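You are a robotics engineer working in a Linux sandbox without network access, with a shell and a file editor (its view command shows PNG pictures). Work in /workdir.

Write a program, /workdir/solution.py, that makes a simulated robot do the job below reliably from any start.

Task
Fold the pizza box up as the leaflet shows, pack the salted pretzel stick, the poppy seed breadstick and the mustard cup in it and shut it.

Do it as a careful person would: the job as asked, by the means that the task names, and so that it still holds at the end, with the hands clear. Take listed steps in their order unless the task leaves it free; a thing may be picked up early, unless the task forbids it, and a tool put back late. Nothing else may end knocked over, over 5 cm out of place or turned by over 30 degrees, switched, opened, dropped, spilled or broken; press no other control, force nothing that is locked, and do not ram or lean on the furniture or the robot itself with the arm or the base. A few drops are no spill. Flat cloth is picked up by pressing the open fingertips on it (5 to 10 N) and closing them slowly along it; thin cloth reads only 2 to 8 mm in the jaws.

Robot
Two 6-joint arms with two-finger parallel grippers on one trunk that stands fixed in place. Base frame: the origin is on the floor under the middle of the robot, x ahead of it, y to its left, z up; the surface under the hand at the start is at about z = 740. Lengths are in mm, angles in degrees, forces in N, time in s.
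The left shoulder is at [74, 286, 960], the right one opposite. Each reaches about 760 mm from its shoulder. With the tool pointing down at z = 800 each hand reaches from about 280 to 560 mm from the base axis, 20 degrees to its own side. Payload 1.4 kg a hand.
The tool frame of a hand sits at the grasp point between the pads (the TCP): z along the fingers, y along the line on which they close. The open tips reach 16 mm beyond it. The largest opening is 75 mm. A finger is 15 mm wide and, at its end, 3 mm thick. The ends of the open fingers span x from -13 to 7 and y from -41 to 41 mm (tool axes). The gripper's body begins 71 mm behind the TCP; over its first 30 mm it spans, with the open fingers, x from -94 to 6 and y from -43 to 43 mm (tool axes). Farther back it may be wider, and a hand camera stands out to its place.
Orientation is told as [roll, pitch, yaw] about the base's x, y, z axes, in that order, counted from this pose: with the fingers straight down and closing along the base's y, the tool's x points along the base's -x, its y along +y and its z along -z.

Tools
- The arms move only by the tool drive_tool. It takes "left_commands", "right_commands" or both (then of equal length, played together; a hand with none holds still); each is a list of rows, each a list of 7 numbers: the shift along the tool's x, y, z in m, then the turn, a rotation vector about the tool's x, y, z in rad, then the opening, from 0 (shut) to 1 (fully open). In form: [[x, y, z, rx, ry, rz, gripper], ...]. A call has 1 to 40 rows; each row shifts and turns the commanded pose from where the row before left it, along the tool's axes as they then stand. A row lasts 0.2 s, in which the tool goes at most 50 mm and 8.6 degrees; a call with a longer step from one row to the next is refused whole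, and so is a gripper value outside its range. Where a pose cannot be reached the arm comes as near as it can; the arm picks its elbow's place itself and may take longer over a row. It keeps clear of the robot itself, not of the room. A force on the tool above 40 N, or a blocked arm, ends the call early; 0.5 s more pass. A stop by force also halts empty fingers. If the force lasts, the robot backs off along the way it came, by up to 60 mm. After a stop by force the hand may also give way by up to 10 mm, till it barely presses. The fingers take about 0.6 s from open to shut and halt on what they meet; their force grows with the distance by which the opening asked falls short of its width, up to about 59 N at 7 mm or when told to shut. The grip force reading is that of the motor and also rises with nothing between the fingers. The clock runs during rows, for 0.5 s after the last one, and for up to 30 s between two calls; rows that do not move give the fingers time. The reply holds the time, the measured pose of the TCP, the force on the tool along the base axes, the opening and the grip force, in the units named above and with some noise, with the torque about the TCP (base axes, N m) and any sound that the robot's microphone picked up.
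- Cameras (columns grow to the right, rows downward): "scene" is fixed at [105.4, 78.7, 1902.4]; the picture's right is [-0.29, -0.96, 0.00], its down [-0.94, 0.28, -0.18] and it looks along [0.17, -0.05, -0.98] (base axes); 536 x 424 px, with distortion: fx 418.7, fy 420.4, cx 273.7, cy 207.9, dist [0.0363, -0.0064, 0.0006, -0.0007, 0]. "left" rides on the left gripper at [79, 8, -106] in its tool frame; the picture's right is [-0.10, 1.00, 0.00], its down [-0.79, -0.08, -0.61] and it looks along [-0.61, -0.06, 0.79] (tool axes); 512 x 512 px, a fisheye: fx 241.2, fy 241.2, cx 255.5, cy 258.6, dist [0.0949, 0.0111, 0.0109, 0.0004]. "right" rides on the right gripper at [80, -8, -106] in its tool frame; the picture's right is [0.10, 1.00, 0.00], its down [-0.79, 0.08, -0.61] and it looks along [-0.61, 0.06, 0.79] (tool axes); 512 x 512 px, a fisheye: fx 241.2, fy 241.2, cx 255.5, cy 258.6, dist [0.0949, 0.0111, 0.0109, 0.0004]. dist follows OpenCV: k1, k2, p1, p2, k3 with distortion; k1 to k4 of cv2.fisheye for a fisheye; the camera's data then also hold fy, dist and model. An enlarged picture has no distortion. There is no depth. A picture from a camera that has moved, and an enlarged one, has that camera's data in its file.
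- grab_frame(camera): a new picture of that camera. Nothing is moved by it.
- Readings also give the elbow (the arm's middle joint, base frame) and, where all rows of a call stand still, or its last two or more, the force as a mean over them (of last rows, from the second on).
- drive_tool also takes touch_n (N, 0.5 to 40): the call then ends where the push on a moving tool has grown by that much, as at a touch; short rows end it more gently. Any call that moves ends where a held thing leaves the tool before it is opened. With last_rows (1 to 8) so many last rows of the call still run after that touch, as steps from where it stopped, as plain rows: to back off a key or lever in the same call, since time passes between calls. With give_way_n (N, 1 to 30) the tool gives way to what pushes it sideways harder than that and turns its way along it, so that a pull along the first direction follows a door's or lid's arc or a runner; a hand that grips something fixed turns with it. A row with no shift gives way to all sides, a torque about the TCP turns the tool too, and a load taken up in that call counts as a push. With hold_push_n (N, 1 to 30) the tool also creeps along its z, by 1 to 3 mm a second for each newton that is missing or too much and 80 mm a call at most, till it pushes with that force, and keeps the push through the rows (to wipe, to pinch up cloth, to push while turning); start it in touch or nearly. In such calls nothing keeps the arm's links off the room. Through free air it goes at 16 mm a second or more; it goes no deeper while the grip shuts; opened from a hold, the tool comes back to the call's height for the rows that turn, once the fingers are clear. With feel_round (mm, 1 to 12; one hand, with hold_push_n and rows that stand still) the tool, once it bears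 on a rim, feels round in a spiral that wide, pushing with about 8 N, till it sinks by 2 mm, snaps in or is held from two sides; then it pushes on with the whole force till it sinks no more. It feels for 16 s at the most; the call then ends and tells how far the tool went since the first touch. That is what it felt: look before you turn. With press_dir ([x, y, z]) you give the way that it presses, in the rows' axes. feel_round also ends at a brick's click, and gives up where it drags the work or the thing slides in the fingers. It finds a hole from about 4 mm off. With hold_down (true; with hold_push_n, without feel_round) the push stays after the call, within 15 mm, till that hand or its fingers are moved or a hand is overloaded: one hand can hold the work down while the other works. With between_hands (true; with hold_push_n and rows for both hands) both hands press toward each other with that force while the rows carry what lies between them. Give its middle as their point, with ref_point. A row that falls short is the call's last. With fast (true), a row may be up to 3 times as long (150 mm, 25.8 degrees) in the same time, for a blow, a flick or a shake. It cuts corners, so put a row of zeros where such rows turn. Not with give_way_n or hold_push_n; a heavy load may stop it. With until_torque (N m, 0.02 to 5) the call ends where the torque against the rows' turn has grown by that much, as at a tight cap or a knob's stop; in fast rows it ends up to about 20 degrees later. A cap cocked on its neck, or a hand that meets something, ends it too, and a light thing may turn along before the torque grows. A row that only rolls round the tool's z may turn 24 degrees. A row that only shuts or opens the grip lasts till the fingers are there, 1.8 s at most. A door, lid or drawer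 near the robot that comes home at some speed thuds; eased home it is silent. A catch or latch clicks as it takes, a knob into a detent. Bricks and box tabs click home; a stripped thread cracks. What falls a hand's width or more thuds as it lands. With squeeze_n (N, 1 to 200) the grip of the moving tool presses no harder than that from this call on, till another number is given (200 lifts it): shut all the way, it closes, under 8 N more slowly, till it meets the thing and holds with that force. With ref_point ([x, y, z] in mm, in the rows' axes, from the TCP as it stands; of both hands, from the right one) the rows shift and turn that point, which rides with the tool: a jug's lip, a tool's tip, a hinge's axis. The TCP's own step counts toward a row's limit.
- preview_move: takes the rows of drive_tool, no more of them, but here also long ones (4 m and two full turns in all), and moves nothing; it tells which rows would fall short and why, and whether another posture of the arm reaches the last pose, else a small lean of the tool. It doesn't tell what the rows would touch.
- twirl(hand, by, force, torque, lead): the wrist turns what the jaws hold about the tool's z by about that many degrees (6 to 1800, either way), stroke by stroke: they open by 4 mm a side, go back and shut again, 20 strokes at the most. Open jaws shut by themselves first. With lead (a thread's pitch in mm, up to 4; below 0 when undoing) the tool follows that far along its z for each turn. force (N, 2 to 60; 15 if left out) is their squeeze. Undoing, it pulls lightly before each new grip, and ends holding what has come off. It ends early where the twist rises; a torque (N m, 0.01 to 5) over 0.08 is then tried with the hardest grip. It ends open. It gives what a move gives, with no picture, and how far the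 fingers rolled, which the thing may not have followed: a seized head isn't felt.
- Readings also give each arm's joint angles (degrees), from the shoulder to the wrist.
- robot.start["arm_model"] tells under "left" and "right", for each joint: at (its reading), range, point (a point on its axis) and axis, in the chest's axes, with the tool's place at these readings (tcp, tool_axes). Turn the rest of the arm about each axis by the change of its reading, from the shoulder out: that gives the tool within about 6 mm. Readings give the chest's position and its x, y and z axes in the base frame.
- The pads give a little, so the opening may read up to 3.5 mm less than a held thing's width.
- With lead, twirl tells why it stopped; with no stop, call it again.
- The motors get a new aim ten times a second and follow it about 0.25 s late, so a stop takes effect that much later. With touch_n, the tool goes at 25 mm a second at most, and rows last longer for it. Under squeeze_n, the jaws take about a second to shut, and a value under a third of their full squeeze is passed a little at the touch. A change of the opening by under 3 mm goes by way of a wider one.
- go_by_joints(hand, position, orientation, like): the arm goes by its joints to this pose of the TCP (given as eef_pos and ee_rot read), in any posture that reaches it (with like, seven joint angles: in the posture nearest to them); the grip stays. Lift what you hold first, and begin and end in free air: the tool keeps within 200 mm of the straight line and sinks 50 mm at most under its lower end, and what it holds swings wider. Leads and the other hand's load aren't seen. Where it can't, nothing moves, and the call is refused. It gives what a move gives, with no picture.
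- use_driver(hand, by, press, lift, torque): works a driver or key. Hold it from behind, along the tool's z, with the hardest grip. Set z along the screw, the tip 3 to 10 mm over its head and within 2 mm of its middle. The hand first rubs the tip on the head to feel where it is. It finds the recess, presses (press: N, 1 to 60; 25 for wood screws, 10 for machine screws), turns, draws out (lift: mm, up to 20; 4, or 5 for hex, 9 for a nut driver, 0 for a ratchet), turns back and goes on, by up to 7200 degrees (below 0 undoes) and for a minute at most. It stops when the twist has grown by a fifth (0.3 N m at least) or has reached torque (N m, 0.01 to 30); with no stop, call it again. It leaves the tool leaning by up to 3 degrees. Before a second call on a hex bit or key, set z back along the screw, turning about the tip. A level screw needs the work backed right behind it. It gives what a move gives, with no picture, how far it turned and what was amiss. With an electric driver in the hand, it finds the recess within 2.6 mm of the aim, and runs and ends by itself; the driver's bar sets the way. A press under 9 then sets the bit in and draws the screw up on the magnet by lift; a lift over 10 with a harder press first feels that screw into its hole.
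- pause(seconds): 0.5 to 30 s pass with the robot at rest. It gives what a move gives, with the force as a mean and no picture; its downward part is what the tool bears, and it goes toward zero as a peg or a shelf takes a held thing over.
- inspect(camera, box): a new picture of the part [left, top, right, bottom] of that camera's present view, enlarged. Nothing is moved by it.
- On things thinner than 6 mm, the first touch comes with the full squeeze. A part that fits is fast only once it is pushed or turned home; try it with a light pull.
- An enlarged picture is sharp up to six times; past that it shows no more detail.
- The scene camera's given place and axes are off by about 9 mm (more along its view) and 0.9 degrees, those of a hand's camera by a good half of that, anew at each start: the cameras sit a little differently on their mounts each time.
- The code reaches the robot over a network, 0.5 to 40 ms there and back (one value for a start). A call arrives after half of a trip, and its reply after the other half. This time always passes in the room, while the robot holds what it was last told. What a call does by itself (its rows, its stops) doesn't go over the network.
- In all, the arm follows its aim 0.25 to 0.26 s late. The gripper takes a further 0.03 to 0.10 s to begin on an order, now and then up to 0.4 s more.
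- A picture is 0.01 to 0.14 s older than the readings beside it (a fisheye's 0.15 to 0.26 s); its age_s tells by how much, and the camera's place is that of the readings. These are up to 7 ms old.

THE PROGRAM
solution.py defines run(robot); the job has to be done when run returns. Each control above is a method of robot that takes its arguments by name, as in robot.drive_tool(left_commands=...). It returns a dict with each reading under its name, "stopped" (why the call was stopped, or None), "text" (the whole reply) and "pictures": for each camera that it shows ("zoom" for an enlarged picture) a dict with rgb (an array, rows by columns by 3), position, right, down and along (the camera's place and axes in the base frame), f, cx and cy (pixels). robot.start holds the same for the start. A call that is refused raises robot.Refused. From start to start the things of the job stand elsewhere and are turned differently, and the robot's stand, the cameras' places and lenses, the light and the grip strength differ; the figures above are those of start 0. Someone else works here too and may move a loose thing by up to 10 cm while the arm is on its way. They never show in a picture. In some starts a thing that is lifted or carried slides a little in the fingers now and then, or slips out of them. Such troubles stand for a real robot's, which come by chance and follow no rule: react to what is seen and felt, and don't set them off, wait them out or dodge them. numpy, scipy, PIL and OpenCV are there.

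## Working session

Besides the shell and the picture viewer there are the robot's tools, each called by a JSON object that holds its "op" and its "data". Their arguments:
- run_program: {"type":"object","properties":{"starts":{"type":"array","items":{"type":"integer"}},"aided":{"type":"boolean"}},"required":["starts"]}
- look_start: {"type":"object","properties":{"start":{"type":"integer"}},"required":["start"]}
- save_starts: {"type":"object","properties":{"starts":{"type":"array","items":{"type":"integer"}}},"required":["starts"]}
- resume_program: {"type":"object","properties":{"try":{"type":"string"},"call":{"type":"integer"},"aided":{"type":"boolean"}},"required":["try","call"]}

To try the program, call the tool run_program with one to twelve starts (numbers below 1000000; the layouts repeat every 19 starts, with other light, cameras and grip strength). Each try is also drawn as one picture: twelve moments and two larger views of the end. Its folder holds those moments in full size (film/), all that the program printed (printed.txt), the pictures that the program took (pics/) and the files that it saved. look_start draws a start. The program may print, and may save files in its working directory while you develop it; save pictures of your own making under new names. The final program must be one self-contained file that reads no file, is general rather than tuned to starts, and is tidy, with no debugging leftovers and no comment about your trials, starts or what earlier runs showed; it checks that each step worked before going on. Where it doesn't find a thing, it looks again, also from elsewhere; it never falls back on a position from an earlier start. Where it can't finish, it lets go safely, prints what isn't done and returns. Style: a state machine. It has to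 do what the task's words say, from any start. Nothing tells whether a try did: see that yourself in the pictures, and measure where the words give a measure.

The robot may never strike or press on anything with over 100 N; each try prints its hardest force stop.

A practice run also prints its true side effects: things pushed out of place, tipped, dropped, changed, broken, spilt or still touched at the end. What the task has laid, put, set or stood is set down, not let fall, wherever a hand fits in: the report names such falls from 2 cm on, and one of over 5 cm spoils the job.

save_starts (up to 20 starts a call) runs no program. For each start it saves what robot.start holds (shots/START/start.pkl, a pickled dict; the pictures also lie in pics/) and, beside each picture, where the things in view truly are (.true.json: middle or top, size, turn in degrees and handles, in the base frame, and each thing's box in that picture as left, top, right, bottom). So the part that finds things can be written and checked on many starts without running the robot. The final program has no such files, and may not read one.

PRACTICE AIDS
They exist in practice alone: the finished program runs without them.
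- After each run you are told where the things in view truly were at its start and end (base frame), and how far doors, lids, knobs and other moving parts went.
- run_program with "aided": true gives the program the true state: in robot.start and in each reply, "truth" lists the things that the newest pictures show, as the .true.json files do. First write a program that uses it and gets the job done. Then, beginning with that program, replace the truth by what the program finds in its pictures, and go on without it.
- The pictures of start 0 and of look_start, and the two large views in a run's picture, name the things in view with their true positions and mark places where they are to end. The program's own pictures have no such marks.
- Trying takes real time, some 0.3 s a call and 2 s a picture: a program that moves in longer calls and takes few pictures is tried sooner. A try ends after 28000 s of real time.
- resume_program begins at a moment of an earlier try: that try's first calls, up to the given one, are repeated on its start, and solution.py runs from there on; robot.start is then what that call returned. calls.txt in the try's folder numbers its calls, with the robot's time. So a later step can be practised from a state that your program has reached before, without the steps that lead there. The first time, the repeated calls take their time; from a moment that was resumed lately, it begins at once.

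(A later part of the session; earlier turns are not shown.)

View /workdir/m.png

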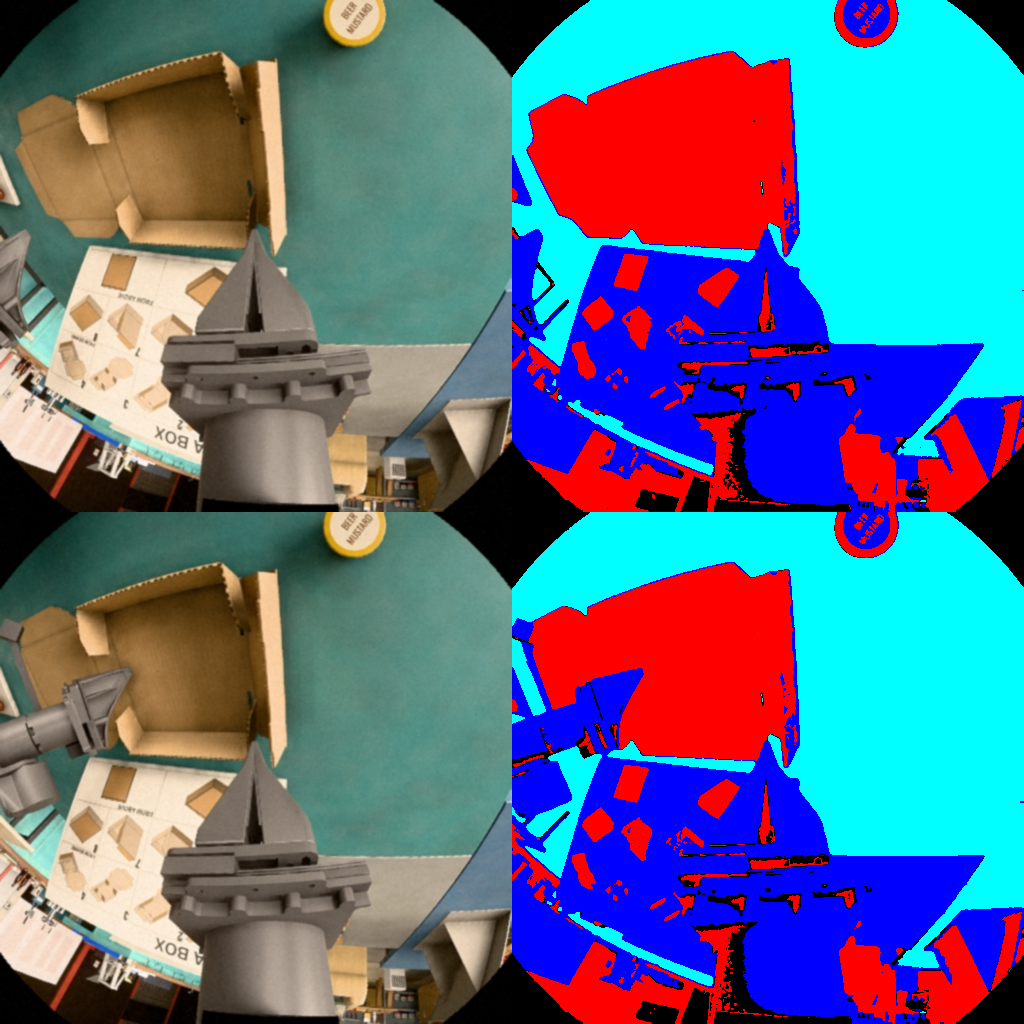

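```bash
cd /workdir && ls && wc -l src/*.py && cat src/d_sight.py
```

```text
__pycache__
build.py
dev
e.py
e_pinch.py
final.py
l.sh
last.sh
m.png
mk.sh
mont.py
old
pics
rs.sh
runs
s.sh
shots
solution.py
solution_093.py
src
src_087
src_092
src_093
start0
t.py
t2.py
  109 src/a_base.py
  269 src/b_motion.py
  149 src/c_box.py
  266 src/d_sight.py
   94 src/e_survey.py
  115 src/f_things.py
  623 src/g_hands.py
  264 src/h_job.py
 1889 total
# ---------------------------------------------------------------- seeing the box

def sample(layer, pixels):
    flat = pixels.reshape(-1, pixels.shape[-2], 2).astype('f4')
    values = cv2.remap(layer.astype('f4', copy=False), flat, None, cv2.INTER_LINEAR)
    return values.reshape(pixels.shape[:-1] + layer.shape[2:])


class View:
    """A picture, the place of its camera, and which of its pixels show card or table."""

    def __init__(self, picture, cast=(0, 0)):
        self.p = vec(*picture['position'])
        self.R = camera_axes(picture)
        self.f = vec(picture['f'], picture.get('fy', picture['f']))
        self.centre = vec(picture['cx'], picture['cy'])
        self.dist = picture.get('dist', np.zeros(4))
        self.fisheye = picture.get('model') == 'fisheye'
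        self.image = cv2.GaussianBlur(picture['rgb'].astype('f4'), (0, 0), .7)
        red, green, blue = np.log(self.image + 4).transpose(2, 0, 1)
        self.redness, self.yellowness = red - green - cast[0], green - blue - cast[1]
        self.warmth = self.image[..., 0] - .7 * self.image[..., 1]
        self.sort(self.image.max(2) > 18)

    def sort(self, seen):
        self.seen = seen
        self.card = np.float32(seen & (self.redness > .06) & (self.redness + self.yellowness > .4))
        self.table = np.float32(seen & (self.redness < -.15) & (self.yellowness > -.2))
        self.ground = np.maximum(self.table, (seen & (self.image[..., 1] > 75)) - self.card)
        self.vote = self.card * np.clip(self.image[..., 0] / 25 - 1.4, 0, 1) - .5 * (self.table + self.ground)

    def hide_hand(self, p, R, width):
        """Leaves out the pixels that show the camera's own hand."""
        solids = [[(x, y, z) for x in (12, -40, -94) for y in (-56, 0, 56) for z in (-64, -100, -140)]]
        for side in (1, -1):
            finger = ((6, -1, 17), (6, 4, 17), (-5, -1, 17), (8, -1, -71), (8, 27, -62), (8, 24, -46), (-77, -1, -71))
            solids.append([(x, side * (y + width / 2), z) for x, y, z in finger])
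        hand = np.zeros(self.seen.shape, np.uint8)
        for solid in solids:
            cv2.fillConvexPoly(hand, cv2.convexHull(np.int32(self.pixels(p + np.array(solid) @ R.T))), 1)
        self.sort(self.seen & (cv2.dilate(hand, np.ones((5, 5), np.uint8)) == 0))

    def moved(self, change):
        view = copy(self)
        view.p, view.R = self.p + change[:3], turn(change[3:]) @ self.R
        return view

    def pixels(self, points):
        ray = (points - self.p) @ self.R
        off_axis = np.hypot(ray[..., 0], ray[..., 1]) + 1e-9
        angle = np.minimum(np.arctan2(off_axis, ray[..., 2]), 1.35 if self.fisheye else 1.0)
        radius, terms = (angle, self.dist[:4]) if self.fisheye else (np.tan(angle), self.dist[:2])
        radius = radius * np.polyval([*terms[::-1], 1], radius ** 2)
        return ray[..., :2] * (radius / off_axis)[..., None] * self.f + self.centre


# Rim points by number, the shift from each to the card's surface, their pixels, the way across the edge
# in the picture, and whether the edge has no card behind it.
Edges = namedtuple('Edges', 'index shift pixel across outer')


def some(edges, chosen):
    return Edges(*(part[chosen] for part in edges))


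def expected_edges(view, box):
    """The edges that a box in this state would show."""
    eye = box.local(view.p)
    point, beyond, above = box.place(np.array([RIM, RIM + RIM_OUT, RIM + Z]), RIM_PANEL)
    out, normal = beyond - point, above - point
    aside = np.cross(np.cross(normal, out), point - eye)
    aside /= np.linalg.norm(aside, axis=1)[:, None]
    straight, one, other = first_hit(box, eye, np.array([point, point + 5 * aside, point - 5 * aside]))
    outer = np.isinf(one) != np.isinf(other)
    aside[np.isfinite(one)] *= -1
    cut = RIM_NEIGHBOUR < 0
    bent = (RIM_NEIGHBOUR < RIM_PANEL) & (outer | (vec(*box.angles.values())[RIM_PANEL] > 30))
    shift = aside * (outer * np.where(cut, 1.5 * abs((aside * normal).sum(1)), 1.4))[:, None]
    pixel, ahead, past = view.pixels(box.world(point + shift + np.array([0 * out, np.cross(normal, out), aside])))
    across = (ahead - pixel)[:, ::-1] * (1, -1)
    across *= (np.sign((across * (past - pixel)).sum(1)) / (np.linalg.norm(across, axis=1) + 1e-9))[:, None]
    shown = (cut | bent) & ((1 - straight) * np.linalg.norm(point - eye, axis=1) < 3) & (sample(view.seen, pixel) > .9)
    return Edges(np.flatnonzero(shown), shift[shown], pixel[shown], across[shown], outer[shown])


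def find_edges(view, edges, reach):
    """Those of the expected edges that the picture shows within reach pixels, at the pixels where it does."""
    steps = np.arange(-reach - 6, reach + 6.1, .5)
    if not len(edges.index):
        return edges
    line = edges.pixel[:, None] + edges.across[:, None] * steps[:, None]
    card = sample(view.card, line)
    behind = np.where(edges.outer[:, None], sample(view.ground, line), card)
    slope = np.where(edges.outer[:, None], -np.gradient(sample(view.warmth, line), axis=1),
                     .5 * abs(np.gradient(sample(view.image[..., 0], line), axis=1)))
    middle = np.arange(12, len(steps) - 12)
    suits = sum(card[:, middle - k] for k in range(4, 10)) * sum(behind[:, middle + k] for k in range(5, 11)) > 25
    strength = suits * slope[:, middle]
    best = (strength * np.exp(-.5 * (steps[middle] / reach) ** 2)).argmax(1)
    rows, near = np.arange(len(best)), middle[best][:, None] + np.arange(-4, 5)
    weight = slope[rows[:, None], near]
    weight = np.maximum(weight - .3 * weight.max(1)[:, None], 1e-9)
    offset = (weight * steps[near]).sum(1) / weight.sum(1)
    found = strength[rows, best] > 1.2
    return some(edges._replace(pixel=edges.pixel + edges.across * offset[:, None]), found)


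def edge_misses(view, box, edges):
    """By how many pixels the box's rim lies beside each edge."""
    point = box.world(box.place(RIM[edges.index], RIM_PANEL[edges.index]) + edges.shift)
    return ((view.pixels(point) - edges.pixel) * edges.across).sum(1)


def settle(misses, weight, start, spread, scale):
    """A few robust Gauss-Newton steps; spread tells how far from zero each unknown is likely to be."""
    x = start
    for _ in range(3):
        miss = misses(x)
        J = np.column_stack([(misses(x + .01 * step) - miss) / .01 for step in np.eye(len(x))])
        change = np.zeros(len(x))
        for _ in range(6):
            trust = weight / (1 + ((miss + J @ change) / scale) ** 2) / (2 * scale) ** 2
            change = -np.linalg.solve((J.T * trust) @ J + np.diag(spread ** -2.0),
                                      (J.T * trust) @ miss + x / spread ** 2)
        x = x + change
        if abs(change).max() < 1:
            break
    return x


def fit(box, views, reaches, creases=(), ignored=(), box_slack=(30, 30, 8), camera_slack=(.8, .2)):
    """Box and views, shifted and folded so that the edges agree.

    creases tells by about how much each may change; the panels that move with the ignored ones do not count.
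    """
    spread = np.r_[box_slack, [creases[name] for name in creases], np.tile(np.repeat(camera_slack, 3), len(views))]
    counts = ~moving_with(ignored)[RIM_PANEL]

    def state(x):
        angles = {name: box.angles[name] + change for name, change in zip(creases, x[3:])}
        nudges = x[3 + len(creases):].reshape(-1, 6)
        return box.moved(x[:3]).folded(angles), [view.moved(nudge) for view, nudge in zip(views, nudges)]

    def misses(x):
        guess, cameras = state(x)
        return np.concatenate([edge_misses(view, guess, edges) for view, edges in zip(cameras, found)])

    unknowns = np.zeros(len(spread))
    for reach in reaches:
        now, moved = state(unknowns)
        found = [find_edges(view, expected_edges(view, now), reach) for view in moved]
        inner = .05 * (len(creases) > 0 and reach < 7)
        weight = np.concatenate([np.where(edges.outer, 1, inner) * counts[edges.index] for edges in found])
        unknowns = settle(misses, weight, unknowns, spread, reach / 5)
    return state(unknowns)


def agreement(box, views, reach):
    """Share of the box's outline, where not hidden, that the pictures confirm within reach pixels."""
    confirmed, visible = 0, 12
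    for view in views:
        edges = expected_edges(view, box)
        edges = some(edges, edges.outer)
        if len(edges.index):
            sides = edges.pixel + np.multiply.outer((-4, 4), edges.across)
            visible += (sample(view.card + view.ground, sides).min(0) > .5).sum()
            confirmed += (abs(edge_misses(view, box, find_edges(view, edges, reach))) < reach - .5).sum()
    return confirmed / visible


def coverage(box, views):
    """By how many pixels the box covers more card than table."""
    score, rim = 0.0, box.world(box.place(RIM, RIM_PANEL))
    for view in views:
        pixels, cover = np.int32(view.pixels(rim) * 4), np.zeros(view.vote[::2, ::2].shape, np.uint8)
        for number in range(len(PANELS)):
            cv2.fillPoly(cover, [pixels[RIM_PANEL == number]], 1, shift=3)
        score += 4 * view.vote[::2, ::2][cover > 0].sum()
    return score


def likeness(box, views):
    """The coverage, and more for each cut edge that shows against other card."""
    score = coverage(box, views)
    for view in views:
        edges = expected_edges(view, box)
        edges = some(edges, ~edges.outer & (RIM_NEIGHBOUR[edges.index] < 0))
        if len(edges.index):
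            pixels = edges.pixel + np.multiply.outer((-2.5, 0, 2.5), edges.across)
            line = np.log(sample(view.image[..., 0], pixels) + 15)
            score += 150 * (np.minimum(np.ptp(line, axis=0), .25) - .1).sum()
    return score


def search(box, views, shift, swing, ignored=()):
    """The pose, up to shift mm and swing degrees away, at which the box covers most card and has least around it."""
    flat = np.mgrid[-140:141:28, -200:381:29, 0:1].reshape(3, -1).T.astype(float)
    flat = flat[(panel_at(flat) >= 0) & ~moving_with(ignored)[panel_at(flat)]]
    inside = box.place(flat, panel_at(flat))
    around = box.place(RIM + 14 * RIM_OUT, RIM_PANEL)[::4]
    around = around[np.isinf(first_hit(box, 1e4 * Z, around)) & (around[:, 2] < 5)]
    signs = np.r_[np.ones(len(inside)), -.5 * np.ones(len(around))]
    shifts = np.mgrid[-shift:shift + 1:15, -shift:shift + 1:15, 0:1].reshape(3, -1).T
    changes = []
    for yaw in range(-swing, swing + 1, 6):
        points = box.moved(yaw * Z).world(np.vstack([inside, around])) + shifts[:, None]
        score = sum(sample(view.vote, view.pixels(points)) for view in views) @ signs
        changes.append((score.max(), *shifts[score.argmax(), :2], yaw))
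    return box.moved(max(changes)[1:])


# The flat blank as one picture shows it, the view placed to suit it, and how well the two agree.
Sighting = namedtuple('Sighting', 'box view agreement')


def sight_blank(view, guess, shift, swing):
    box = fit(search(guess, [view], shift, swing), [view], (20, 12))[0]
    views = fit(box, [view], (30, 20, 10, 5, 3, 3), box_slack=(1e-3,) * 3, camera_slack=(25, 5))[1]
    return Sighting(box, views[0], agreement(box, views, 3))


def colour_cast(view, blank):
    """By how much the flat blank looks redder and yellower than card does in white light."""
    pixels = view.pixels(blank.world(np.mgrid[-60:60:5, -70:300:5, 3:4].reshape(3, -1).T))
    colours = sample(np.dstack([view.redness, view.yellowness]), pixels)[sample(view.seen, pixels) > .9]
    return np.median(np.vstack([colours - (.21, .36), (0, 0)]), axis=0)


def find_blank(view):
    """The flat blank anywhere within reach, with its lid to either side."""
    sightings = (sight_blank(view, Box(420, 0, yaw), 270, 60) for yaw in (0, 180))
    return max(sightings, key=lambda sighting: sighting.agreement)


def follow(box, views, unsure):
    """The state near to this one that looks most like the views; unsure lists the angles that some creases may have."""
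    loose = {side: 4 for side in SIDES if box.angles[side] > 5 and box.angles['inner wall'] < 80}
    box = fit(box, views, (14, 8, 4), loose, unsure, box_slack=(8, 8, 3))[0]
    if not unsure:
        return box
    creases = {**dict.fromkeys(SIDES if 'front wall' in unsure else loose, 4), **dict.fromkeys(unsure, 10)}

    def refined(options, score):
        options = sorted(options, key=lambda option: score(option, views))[-2:]
        fits = [fit(option, views, (12, 6, 3), creases, box_slack=(3, 3, 1))[0] for option in options]
        return [(likeness(option, views), option) for option in fits]

    results = refined([box], coverage)
    if len(unsure) > 1:
        mixes = np.random.default_rng(0).permutation(list(product(*unsure.values())))[:400]
        results += refined([box.folded(dict(zip(unsure, mix))) for mix in mixes], coverage)
    for name, angles in unsure.items():
        box = max(results, key=itemgetter(0))[1]
        results += refined([box.folded({name: angle}) for angle in angles], likeness)
    return max(results, key=itemgetter(0))[1]


def track(box, views, unsure):
    """The box as the views show it, also if it has been moved; None if they do not show it."""
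    options = [follow(box, views, unsure)]
    if agreement(options[0], views, 6) < .82:
        options.append(follow(search(box, views, 135, 36, unsure), views, unsure))
    best = max(options, key=lambda option: coverage(option, views))
    return best if agreement(best, views, 6) > .5 else None
```

```bash
cd /workdir && cat src/g_hands.py
```

```text
# ---------------------------------------------------------------- handwork

# Poses from which a hand sights the blank: the fingertips' x, their way toward the hand's own side and their
# height, the lean of the fingers in these first two directions, and the camera's bearing.
SURVEY = [(390, 60, 160, 0, -.2, 0), (290, 60, 260, .3, -.4, 0), (300, 40, 100, .1, -.3, -40),
          (340, 30, 110, -.15, -1, 0), (440, 60, 110, .35, -.3, 10), (380, 100, 110, .05, .55, 0),
          (390, 110, 130, .1, .25, 60), (450, 130, 100, 0, -.35, 90), (290, 110, 100, -.1, -.1, 90),
          (350, 170, 240, .2, -.4, 130)]
# The way of the finger that rolls the inner wall down: its v and z, the opening, the tilt, and its force in v and z.
ROLL = [(-65, 79, 53, 43, 3, 0), (-60, 69, 51, 31, 2.5, -1.5), (-58, 58, 49, 18, 1.5, -4), (-58, 50, 48, 9, 0, -8),
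        (-61, 42, 46, 6, -2, -10), (-66, 33, 40, 4, -3, -9), (-73, 25, 32, 2, -2, -6), (-80, 19, 24, 0, -1, -4),
        (-80, 12, 24, 0, 0, -4), (-80, 7, 24, 0, 0, -4)]
# The lid's angle before the flap is tucked in, and the angles of both in the stages of tucking.
AJAR = 66
TUCK = [(68,), (69, 80), (69, 92)], [(70, 100), (70, 106)], [(74, 106), (78, 106)], [(80, 106), (82, 104)]
# Places (x, and the way toward its own side) from which a hand looks for the things to pack.
LOOKOUTS = [(370, 430), (470, 480), (260, 340), (480, 320), (300, 570)]
# Poses of the box (x, y, yaw; lid on the left) at which the hands reach their work best.
FAR_SIDE_SPOT, WORK_SPOT, WING_SPOT, PACK_SPOT = (352, -50, -3), (385, -58, 0), (380, -70, 35), (380, -55, -4)
FIRST_SPOTS = (330, -110, -5), (425, -20, 8)
SPARE_SPOTS = [(x, y, yaw) for x in (380, 340, 420) for yaw in (-4, 14) for y in (-55, -120, 10, -180)]


def between(first, last, step):
    """Evenly spaced values after the first and up to the last."""
    return np.linspace(first, last, int(abs(last - first) / step) + 2)[1:]


def on_front_wall(box, opening=0, lift=0, press=0, **how):
    """Goal for a grip on the middle of the finished front wall."""
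    return box.goal(vec(5, -98, 22 + lift), .4 * X - Z, -X, opening, force=-Z * press, **how)


class Hands(Body):
    """The single looks, holds and folds that the job is made of."""

    def __init__(self, robot):
        super().__init__(robot)
        self.box = self.table = None
        self.front = self.rear = None   # the arms at the front wall's end and at the lid's end
        self.unsure = {}                # the angles to try at the next look, for the creases last worked on
        self.holding = {}               # what each arm has in its fingers: 'box' or a Load
        self.pressing = []              # the arms that hold the box down
        self.pack_spot = PACK_SPOT

    # Looking

    def picture(self, camera, cast=(0, 0)):
        return View(self.ask('grab_frame', camera=camera)['pictures'][camera], cast)

    def view(self, arm):
        """A new picture from a hand, with the camera at its calibrated place."""
        view, pose = self.picture(arm.hand, arm.cast), arm.pose()
        view.p, view.R = arm.camera(arm.cal, *pose)
        view.hide_hand(*pose, arm.width)
        return view

    def go(self, goals):
        """Takes arms through free air to these goals and lets them come to rest."""
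        self.move({arm: [arm.within_reach(goal)._replace(step=FREE)] * 3 for arm, goal in goals.items()})

    def free_arms(self):
        return [arm for arm in self.arms.values() if arm not in self.holding]

    def park(self, *arms):
        self.go({arm: Goal(vec(230, arm.side * 480, 1030), axes(-Z, rz(arm.side * 30) @ -X), OPEN) for arm in arms})

    def sight_from(self, arm, poses):
        """Joint readings and sighting at each of these poses that shows the blank well."""
        frame = Box(0, np.clip(self.box.world(40 * Y)[1], -60, 60), 90 - 90 * arm.side)
        shots, casts = [], []
        for *point, ahead, aside, bearing in poses:
            self.go({arm: frame.goal(point, vec(ahead, aside, -1), rz(-bearing) @ -X, 0)})
            view = self.view(arm)
            shots.append((arm.q, sight_blank(view, self.box, 90, 12)))
            casts.append(arm.cast + colour_cast(view, self.box))
            arm.cast = np.median(casts, axis=0)
        return [(q, sighting) for q, sighting in shots if sighting.agreement > .65]

    def sight_fingertips(self, arm):
        for v in sorted((0, 60, 240), key=lambda v: abs(self.box.world(v * Y)[1] - 100 * arm.side)):
            self.go({arm: self.box.goal(vec(-50, v, 55), -Z, -X, OPEN)})
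            view = View(self.ask('inspect', camera=arm.hand, box=FINGERTIP_FRAME)['pictures']['zoom'])
            pixels = find_fingertips(view)
            if len(pixels) == 2:
                return view, pixels, arm.width
        raise Upset(f'the {arm.hand} fingertips are not in sight')

    def look(self, *arms):
        """Brings the box's pose and the creases last worked on up to date."""
        box = track(self.box, [self.view(arm) for arm in arms], self.unsure)
        if not box:
            raise Lost('the box is not in sight')
        self.box, self.unsure = box, {}

    def look_over_box(self):
        box = self.box
        u = np.clip(box.pose[0], 330, 420) - box.pose[0]
        goals = {self.front: box.goal(vec(u, -140, 160), vec(0, .25, -1), -X, 0),
                 self.rear: box.goal(vec(u, 140, 160), vec(0, -.25, -1), -X, 0)}
        if box.angles['back wall'] > 12:
            goals[self.rear] = box.goal(vec(u + 40, 230, 300), vec(.1, -.3, -1), -X, 0)
        goals = {arm: goal for arm, goal in goals.items() if arm not in self.holding}
        self.go(goals)
        if not self.holding and any(arm.adrift for arm in goals):
            self.resync()
        self.look(*goals)

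    def expect(self, name, angle, lowest, highest):
        """Notes the angle at which a crease should come to rest, and the range in which to look for it."""
        self.box = self.box.folded({name: angle})
        self.unsure[name] = np.arange(lowest, highest + 1, 6.0)

    # Holding

    def hold(self, arm, point, fingers, force, bias=ZERO, slack=10):
        """Presses the shut fingertips on a point of the box."""
        def above(lift, **how):
            return self.box.goal(point + lift * Z, fingers, -X, 0, **how)

        fingers = arm.within_reach(above(75)).R[:, 2] @ self.box.axes
        self.move({arm: [above(75, step=FREE), above(7, step=20), above(0, step=2), above(0, force=-Z * force),
                         above(0, force=bias - Z * force)]})
        if abs(arm.lag()[2]) > slack:
            raise Upset(f'the {arm.hand} hand did not land where it should')
        self.pressing.append(arm)

    def release(self, arm, way=75 * Z):
        """Eases a hand's push off and draws it back."""
        self.pressing = [other for other in self.pressing if other is not arm]
        eased = arm.goal._replace(p=arm.pose()[0], force=ZERO, step=20)
        self.move({arm: [eased, arm.within_reach(eased._replace(p=eased.p + way))]})

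    def grip(self, arm, goal, thickness=3):
        """Goes to a goal with open fingers and shuts them on card."""
        closing = [goal._replace(opening=thickness + (goal.opening - thickness) * share) for share in (.55, .22, .06)]
        self.move({arm: [goal._replace(step=16), *closing] + [goal._replace(opening=0)] * 2}, squeeze_n=200)
        if not thickness * .3 < arm.width < thickness + 6:
            raise Upset(f'the {arm.hand} hand missed the card')

    def persist(self, goals, **options):
        """Moves the front hand on even where springy card leaves its fingers, while the rear hand holds the box."""
        ways, pressing = {self.front: goals}, self.rear.goal
        for _ in range(3):
            with suppress(Slip):
                return self.move(ways, **options)
            self.resync()
            ways[self.rear] = [pressing]
        return self.move(ways, **options)

    def drag(self, spot):
        """Slides the flat blank toward a spot under a fingertip of each hand; they go further since they slip."""
        ways = {}
        for arm, v in (self.front, -60), (self.rear, 240):
            point = vec(np.clip(380 - self.box.world(v * Y)[0], -60, 60), v, 3)
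            self.hold(arm, point, .1 * X - Z, 7)
            way = spot.world(point) - self.box.world(point)
            pulling = arm.goal._replace(force=way / (norm(way) + 10) * 3.5 - 7 * Z)
            ways[arm] = [pulling, pulling._replace(p=pulling.p + 1.15 * way, step=norm(way) / 12 + .1)]
        self.move(ways)
        self.box = spot
        for arm in ways:
            self.release(arm)

    def carry(self, side, spot):
        """Slides the box to a spot by one of its side walls."""
        def on_wall(box, opening, lift=0, **how):
            hinge, up, _ = box.folded({side: 85}).hinge(side, -45)
            return box.goal(hinge + up * 24 + lift * Z, Y * (.5 if side == 'far side' else .1) - up, -Y, opening, **how)

        self.park(self.rear)
        self.move({self.front: [on_wall(self.box, 45, 60, step=FREE)]})
        self.grip(self.front, on_wall(self.box, 45))
        self.box = spot
        self.move({self.front: [on_wall(spot, 0, step=12)]})
        self.move({self.front: [on_wall(spot, 45)] * 2 + [on_wall(spot, 45, 60)]})

    def take_box(self):
        """Grips the finished front wall."""
        if self.front not in self.holding:
            self.look_over_box()
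            self.park(self.rear)
            self.move({self.front: [on_front_wall(self.box, 50, 80, step=FREE)]})
            self.grip(self.front, on_front_wall(self.box, 50), 10)
            self.holding[self.front] = 'box'

    def swing_box(self, spot, tip):
        """Takes the held box to a spot, tipped on the way so that its lid passes over everything."""
        way = [on_front_wall(box.tipped(tip), lift=3) for box in (self.box, spot)]
        if self.box.near(spot, 8):
            way = []
        self.move({self.front: way + [on_front_wall(spot), on_front_wall(spot, press=5)]})
        self.box = spot

    def leave_box(self):
        self.holding.clear()
        self.move({self.front: [self.front.goal._replace(force=ZERO, opening=40)] * 2})
        self.release(self.front)

    # Side walls and ears

    def pinch_up(self, side):
        """Starts a flat side wall: one finger pins the base while the other lifts the wall's edge."""
        box, arm = self.box, self.front
        hinge, out, _ = box.folded({side: 0}).hinge(side, -55)
        edge, push = hinge + out * WALL - 1.5 * Z, -17 * Z - 5.5 * out

        def fingers(tilt):
            return out * sind(tilt) - Z * cosd(tilt)

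        def at_edge(gap, lift, **how):
            return box.goal(edge + out * gap + lift * Z, fingers(-4), -Y, OPEN, out, **how)

        def pinning(span, tilt, width, lift=0, **how):
            return box.goal(edge - out * span + (3 + lift) * Z, fingers(tilt), -Y, width, -out, **how)

        self.expect(side, 10, 0, 30)
        self.move({arm: [at_edge(6, 60, step=FREE), at_edge(6, 8, step=20), at_edge(6, 0, step=2.7, force=-1.5 * Z),
                         *[at_edge(0, 0, step=3, force=-2 * Z - 4 * out)] * 2, pinning(76, -3.5, OPEN, force=push)]})
        self.move({arm: [pinning(76, -3.5, 73, force=push, opening=0)] * 4}, squeeze_n=14)
        span, way = arm.width + 2, []
        for angle in np.linspace(4, 30, 8):
            x, z = arm.width + WALL * (cosd(angle) - 1), WALL * sind(angle) - 3
            way.append(pinning(span, atand(z, x), np.hypot(x, z), force=push + out * angle / 12, opening=0))
        if arm.width > 45:
            self.move({arm: way})
            self.wait(2)
        self.move({arm: [pinning(span, 20, OPEN), pinning(span, 20, OPEN, 10), pinning(span, 0, OPEN, 60)]})

    def sweep_over(self, side, lean):
        """Hooks one finger under a started side wall and folds it far over, so that it stays upright."""
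        box, arm, start = self.box, self.front, self.box.angles[side]
        hinge, out, _ = box.folded({side: 0}).hinge(side, -45)

        def behind(angle, radius=WALL, gap=0, lift=0, along=0, across=0, **how):
            _, up, inward = box.folded({side: angle}).hinge(side)
            tilt = np.interp(angle, (50, 100), (-12, 0))
            depth = np.interp(angle, (35, 60, 85, 105), (min(20, WALL * sind(start) - 1), 18, 18, 0))
            return box.goal(hinge + up * radius - inward * 1.5 + out * gap + lift * Z,
                            out * sind(tilt) - Z * cosd(tilt) + Y * lean, -Y, 50, out, depth,
                            inward * across - up * along, **how)

        self.expect(side, 80, 0, 96)
        self.move({arm: [behind(start, gap=6, lift=45, step=FREE), behind(start, gap=6, lift=6, step=12),
                         behind(start, gap=6, step=3), behind(start, along=4.5, step=3)]})
        self.move({arm: [behind(a, along=np.interp(a, (25, 70), (4.5, 0)),
                                across=min(.27 * (a - start), np.interp(a, (50, 75), (5.5, 5))))
                         for a in between(start, 82, 7)]})
        self.move({arm: [behind(a, np.interp(a, (85, 105), (WALL, 40.5)), across=np.interp(a, (90, 135), (5, 7.5)))
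                         for a in np.linspace(92, 135, 7)]})
        self.wait(7)
        self.move({arm: [behind(a, 41.5) for a in (130, 115, 100, 85, 70)] + [behind(70, lift=40)]})

    def crease_ear(self, arm, ear):
        """Pushes an ear far over; the push grows where the finger lags."""
        box, start = self.box, max(0, self.box.angles[ear])
        side, end = (1 if 'far' in ear else -1), (1 if 'back' in ear else -1)
        furthest, extra = 145 + 10 * end, 0.0

        def behind(angle, gap=7, lift=0, push=0, **how):
            hinge, along, inward = box.folded({ear: angle}).hinge(ear, side * 128)
            camera = -X - Y * end * (side < 0) * np.interp(angle, (20, 100), (1.2, 0))
            return box.goal(hinge + along * 41 - inward * gap + lift * Z, vec(.15 * (side > 0), -end * .2, -1),
                            camera, 0, force=inward * push, **how)

        self.expect(ear, 90, 0, 120)
        self.move({arm: [behind(start, 24, 45, step=FREE), behind(start, 24, step=15), behind(start)]})
        for stage in np.array_split(between(start, furthest, 14), 3):
            for _ in range(4):
                self.move({arm: [behind(a, push=min(1.1, (a - start) / 10) + extra) for a in stage]})
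                stage = stage[-1:]
                if box.axes @ box.folded({ear: stage[0]}).hinge(ear)[2] @ arm.lag() < 8:
                    break
                extra += .8
        self.wait(4.5 + 1.5 * end)
        self.move({arm: [behind(a) for a in between(furthest, 85, 20)] + [behind(70, lift=45)]})

    # Front wall

    def crease_front_wall(self):
        """Starts the front crease by tipping the tray up while the front wall is held down."""
        box, arm = self.box, self.rear
        hinge, up, _ = box.folded({'near side': 88}).hinge('near side', 55)

        def on_wall(tip, opening=0, lift=0, **how):
< truncated lines 286-337 >
...p, inward = box.folded({'front wall': angle}).hinge('front wall')
            return box.goal(hinge + up * 41 - inward * 1.5 + rx(53) @ Z * back + lift * Z, rx(53) @ -Z, -X, OPEN, -Y,
                            force=inward * push, **how)

        self.expect('front wall', 89, 35, 95)
        self.expect('wall top', 90, 54, 90)
        self.expect('inner wall', 89, 5, 113)
        self.move({arm: [outside(start, back=100, lift=50, step=FREE), outside(start - 9, back=80),
                         outside(start - 9, step=12),
                         *(outside(angle, (angle - start) * .06) for angle in np.linspace(start, 80, 7))]})
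        rolling = [box.goal(vec(0, v, z), rx(tilt) @ -Z, -X, opening, Y, force=vec(0, *force), step=9)
                   for v, z, opening, tilt, *force in ROLL]
        for goal in outside(88, 3.2), *rolling:
            for _ in range(3):
                self.persist([goal._replace(force=goal.force + box.axes[:, 1] * trim)])
                _, lag, ahead = arm.lag() @ box.axes
                if ahead > 5:
                    break
                trim = np.clip(trim + .12 * lag, -2, 2)
                if abs(lag) < 2:
                    break

    def seat_tabs(self):
        """With the fingers astride the double wall: squeezes it, pulls its foot to the slots and presses it home."""
        box, arm = self.box, self.front

        def astride(z, opening, **how):
            return box.goal(vec(0, -98, z), -Z, -X, opening, **how)

        self.persist([box.goal(vec(0, -103, 11), -Z, -X, width, -Y, opening=0) for width in (16, 10, 10, 10, 10)],
                     squeeze_n=200)
        self.wait(2)
        self.persist([astride(11, 25)] * 2 + [astride(4, opening) for opening in (25, 25, 12, 0, 0, 0)])
        self.persist([astride(4, 0, force=-6 * Y)])
        self.persist([box.goal(vec(0, -93, 6), -Z, -X, width, Y, force=-7 * Y, opening=30)
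                      for width in (8, 8, 14, 22, 30, 30, 30)])
        self.persist([astride(8, 30), astride(75, 30)])
        self.hold(arm, vec(0, -98.5, 55), -Z, 20)
        self.wait(5)
        self.release(arm, 50 * Z)

    # Back wall and lid

    def crease_back_wall(self):
        """Takes the flap of the tipped box and raises the lid while the tray is laid flat."""
        box, front, rear, start = self.box, self.front, self.rear, self.box.angles['back wall']

        def on_flap(tip, angle, opening=0, back=0, push=0, **how):
            state = box.tipped(tip).folded({'back wall': angle})
            hinge, out, inward = state.hinge('lid', -30)
            return state.goal(hinge + out * (168 + back), -out, -X, opening, force=inward * push, **how)

        def together(first, last, push):
            stages = np.linspace(first, last, 9)[1:]
            self.move({front: [on_front_wall(box.tipped(tip), press=5) for tip, _ in stages],
                       rear: [on_flap(*stage, push=push) for stage in stages]})

        self.move({rear: [on_flap(box.tip, start, OPEN, 95, step=FREE)]})
        self.grip(rear, on_flap(box.tip, start, OPEN))
        self.expect('back wall', 40, 0, 60)
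        together((box.tip, start), (0, 65), 1)
        self.move({rear: [on_flap(0, angle, push=1) for angle in (72, 79, 86, 91)]})
        self.wait(6)
        together((0, 91), (24, 42), 0)
        self.box = self.box.tipped(24)
        self.move({rear: [on_flap(24, 42, OPEN)] * 2 + [on_flap(24, 42, OPEN, 95)]})

    def on_wing(self, wing, angle, opening=0, back=0, **how):
        hinge, out, _ = self.box.folded({wing: angle}).hinge(wing, 308)
        up = self.box.hinge('lid')[1]
        return self.box.goal(hinge + out * 33 + up * back, -up, -out, opening, **how)

    def look_along_lid(self):
        hinge, up, inward = self.box.hinge('flap')
        self.go({self.rear: self.box.goal(hinge + up * 70 + X * 50, -up - .15 * inward, inward - X, OPEN)})
        self.look(self.rear)

    def crease_wing(self, wing):
        arm, start = self.rear, self.box.angles[wing]
        self.move({arm: [self.on_wing(wing, start, 60, 100, step=FREE)]})
        self.grip(arm, self.on_wing(wing, start, 60))
        self.expect(wing, 88, 0, 108)
        self.move({arm: [self.on_wing(wing, angle) for angle in between(start, 154, 7)]})
        self.wait(7)
        if arm.width > 1 and norm(arm.lag()) < 12:
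            del self.unsure[wing]
        self.move({arm: [self.on_wing(wing, angle) for angle in (135, 120, 105, 90)]
                   + [self.on_wing(wing, 90, 25)] * 2 + [self.on_wing(wing, 90, 25, 100)]})

    def crease_flap(self):
        box, arm, start = self.box, self.rear, self.box.angles['flap']

        def on_flap(angle, opening=0, back=0, push=0, **how):
            share = min(1, (158 - angle) / box.lid_angle())
            state = box.folded({'flap': angle, **{name: box.angles[name] * share for name in ('back wall', 'lid')}})
            hinge, out, _ = state.hinge('flap')
            return state.goal(hinge + out * (16 + back), .6 * X - out, -X, opening,
                              force=-state.hinge('lid')[2] * push, **how)

        self.move({arm: [on_flap(start, OPEN, 70, step=FREE)]})
        self.grip(arm, on_flap(start, OPEN))
        self.expect('flap', 70, 0, 96)
        self.move({arm: [on_flap(angle, push=.9) for angle in between(start, 120, 7)]})
        self.wait(7)
        self.move({arm: [on_flap(angle) for angle in (105, 90, 72)] + [on_flap(72, 25)] * 2 + [on_flap(72, 25, 60)]})

    # Packing

    def spot_thing(self, arm, thing):
        return find_thing(self.view(arm), thing, self.box)

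    def need_room(self, pick):
        """Breaks off if the box is in the way of a pick and would be less so at another spot."""
        if in_the_way(self.box, pick):
            best = min(SPARE_SPOTS, key=lambda wish: in_the_way(self.table.spot(self.box, *wish), pick))
            if best != self.pack_spot:
                self.pack_spot = best
                raise Upset('the box is in the way')

    def close_in(self, arm, find, thing):
        """Nears a thing until two looks agree on its place; None if it is not there."""
        for lifts in (150, 90), (60,), (90,), (60,), (90,), (60,):
            pick = plan_grasp(arm, thing, find, self.box)[0]
            self.need_room(pick)
            for lift in lifts:
                self.go({arm: raised(pick, lift, opening=OPEN)})
            before, find = find, self.spot_thing(arm, thing)
            if not find or lift < 90 and norm(find.foot - before.foot) < 10:
                return find
        return None

    def seek(self, thing):
        """Looks for a thing from above: on its own side of the table, in the tray, and on the other side."""
        own, other = (self.arms[hand] for hand in HANDS[::thing.side])
        places = [(arm, vec(x, arm.side * y, 1000)) for arm in (own, other) for x, y in LOOKOUTS]
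        places.insert(3, (own, self.box.world(vec(0, -20, 190))))
        for arm, place in places:
            self.go({arm: Goal(place, axes(-Z, -X), OPEN)})
            find = self.spot_thing(arm, thing)
            find = find and self.close_in(arm, find, thing)
            if find:
                return arm, find
        self.need_room(self.box.goal(vec(0, 290, 0), -Z, -X, OPEN))
        raise Upset(f'the {thing.name} is not in sight')

    def pick_up(self, arm, find, thing):
        """Grips a thing gently and lifts it if the opening suits its width."""
        pick, place = plan_grasp(arm, thing, find, self.box)
        opening = thing.width + (10 if in_tray(self.box, find.foot) else 22)
        self.move({arm: [raised(pick, 45, opening=opening), pick._replace(opening=opening)]})
        self.move({arm: [pick] * 3}, squeeze_n=thing.squeeze)
        if thing.width - 14 < arm.width < thing.width + 5:
            self.holding[arm] = Load(thing, pick, place, self.box)
            self.move({arm: [raised(pick, 30, step=8), raised(pick, 70, step=20)]})
        else:
            self.open_and_rise(arm, pick, opening)

    def open_and_rise(self, arm, goal, opening):
        self.holding.pop(arm, None)
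        self.move({arm: [goal._replace(opening=opening)] * 3})
        self.move({arm: [raised(goal, 80, opening=opening, step=15), raised(goal, 90, opening=OPEN)]}, squeeze_n=200)

    def ferry(self, arm, goal):
        """Takes the held thing to a goal, above the walls and, where it is in the way, the lid."""
        start, way = arm.goal, []
        height = max(start.p[2], goal.p[2])
        if max(self.box.local(start.p)[1], self.box.local(goal.p)[1]) > 150:
            height = self.box.world(self.box.place(RIM, RIM_PANEL))[:, 2].max() + 50
        first, last = (arm.within_reach(raised(end, height - end.p[2], step=25)) for end in (start, goal))
        for q in np.linspace(arm.aim(first)[0], arm.aim(last)[0], 6)[1:]:
            p, R = true_pose(arm.hand, arm.cal, q)
            dip = self.holding[arm].thing.length / 2 * norm(cross(R @ goal.R[2], Z))
            way.append(arm.within_reach(Goal(vec(*p[:2], height + dip), R, 0, step=FREE)))
        self.move({arm: [first, *way, goal._replace(step=25)]})

    def put_back(self, arm):
        """Sets the held thing down where it was taken."""
        thing, pick, *_ = self.holding[arm]
        self.ferry(arm, raised(pick, 70))
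        self.move({arm: [pick._replace(step=6)]})
        self.open_and_rise(arm, pick, thing.width + 10)

    def put_down(self, arm):
        """Sets the held thing down at its place in the tray; tells whether it lies there."""
        thing, _, place, planned = self.holding[arm]

        def over_place(lift, **how):
            p, R = self.box.world(planned.local(place.p)), self.box.axes @ planned.axes.T @ place.R
            return Goal(p + lift * Z, R, 0, **how)

        self.ferry(arm, raised(place, 80))
        self.wait(.5)
        self.look(arm)
        if min(arm.aim(over_place(lift))[1] for lift in (0, 80)) < -1:
            self.put_back(arm)
            return False
        self.move({arm: [over_place(80), over_place(20, step=15), over_place(0, step=5)]})
        held = arm.width > thing.width / 2
        self.open_and_rise(arm, over_place(0), thing.width + 10)
        find = self.spot_thing(arm, thing)
        return held and (not find or well_placed(thing, find, self.box))

    # Shutting

    def lower_lid(self):
        """Brings the lid over till its wings are inside the side walls; returns the angle of its crease."""
        box = self.box
        creased = box.angles['lid'] > 30
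        self.hold(self.front, vec(0, -97, 56), rx(42) @ -Z, 15, 3 * Y, slack=5)
        self.expect('back wall', 47, 10, 88)
        self.expect('lid', 38, 2, 92)
        if creased:
            self.raise_back_wall(box)
        else:
            self.crease_lid(box)
        self.release(self.front, -60 * self.front.goal.R[:, 2])
        return min(box.angles['lid'], AJAR) if creased else AJAR

    def crease_lid(self, box):
        """Pushes the lid from behind; the rear hand stays on it."""
        arm, start = self.rear, box.lid_angle()

        def behind(angle, gap=0, back=0, **how):
            wall = np.interp(angle, (start, 90 + 1.8 * max(box.angles['lid'], 0)), (box.angles['back wall'], 90))
            hinge, out, inward = box.folded({'back wall': wall, 'lid': angle - wall}).hinge('lid')
            radius = np.interp(angle, (70, 110, 155), (165, 140, 115))
            push = min((angle - start) * .02, 1) + np.interp(angle, (92, 112, 140, 155), (0, .8, 1.1, .9))
            return box.goal(hinge + out * (radius + back) - inward * (4 + gap),
                            rx(np.interp(angle, (30, 90, 150), (18, 40, 50))) @ -Y + .4 * X, -X, 0,
                            force=push * (inward - .4 * out), **how)

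        self.move({arm: [box.goal(vec(0, 330, 260), rx(50) @ -Y + .5 * X, -X, 0, step=FREE),
                         behind(start, 25, 70, step=FREE), behind(start, 25, step=20), behind(start)]})
        for stage in np.array_split(between(start, 155, 6), (180 - start) // 25):
            self.move({arm: [behind(angle) for angle in stage]})
            if norm(arm.lag()) > 25:
                raise Upset('the lid does not follow')

    def raise_back_wall(self, box):
        """Pushes the back wall upright under a lid that is already creased; the rear hand stays on the wall's top."""
        arm, start = self.rear, box.angles['back wall']

        def behind(angle, gap=0, lift=0, press=0, **how):
            hinge, out, inward = box.folded({'back wall': angle}).hinge('lid')
            return box.goal(hinge + out * 9 - inward * (4 + gap) + lift * Z, vec(.1, -.8, -1), -X, 0,
                            force=inward * min((angle - start) * .1, 3) - Z * press, **how)

        self.move({arm: [behind(start, 90, 110, step=FREE), behind(start, 20, step=20), behind(start, step=5)]})
        self.move({arm: [*map(behind, between(start, 90, 5)), behind(90, press=3)]})
        if norm(arm.lag()) > 10:
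            raise Upset('the back wall does not follow')
        self.pressing.append(arm)

    def tuck_flap(self, first):
        """Forks the edge of the lid at this angle, bends the flap inside the front wall and presses the lid shut."""
        box, front, rear = self.box, self.front, self.rear
        folded = box.angles['flap']

        def astride(lid, flap=folded, back=0, slack=0, ahead=0, **how):
            state = box.folded({'back wall': 90, 'lid': lid, 'flap': flap})
            (_, out, down), (hinge, along, inward) = state.hinge('lid'), state.hinge('flap')
            upper = hinge - out * 26 - down * 1.5
            lower = hinge + along * np.interp(flap, (90, 106), (31, 27)) - inward * 1.5
            fingers, force = rx(-90) @ unit(upper - lower), down * .5 - out * (flap - folded) * .105
            return box.goal((upper + lower) / 2 - fingers * back - Y * ahead, fingers, -X, norm(upper - lower) + slack,
                            force=force * (back == 0), **how)

        approach = (astride(first, back=60, slack=15, ahead=60), astride(first, back=50, slack=15),
                    astride(first, back=8, slack=10, step=12), astride(AJAR, back=4, slack=6, step=8))
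        self.move({front: [*map(front.within_reach, approach), astride(AJAR, step=4)]})
        if rear not in self.pressing:
            self.release(rear, 25 * Z)
            self.hold(rear, vec(0, 97.5, 57), vec(.1, -.5, -1), 8)
        for name in 'flap', *WINGS:
            self.expect(name, 87, 15, 93)
        for stage in TUCK:
            self.persist([astride(*angles) for angles in stage])
        if front.lag()[2] < -11:
            raise Upset('the flap does not go in')
        self.persist([box.goal(vec(0, -97, 55), rx(tilt) @ -Z, -X, 32, -Y, force=-Z * press)
                      for tilt, press in ((40, 1), (20, 2), (0, 4), (0, 10))])
        self.box = box.folded({'back wall': 88, 'lid': 92, 'flap': 87})
        self.release(rear)
        self.wait(7)
        self.release(front)
```

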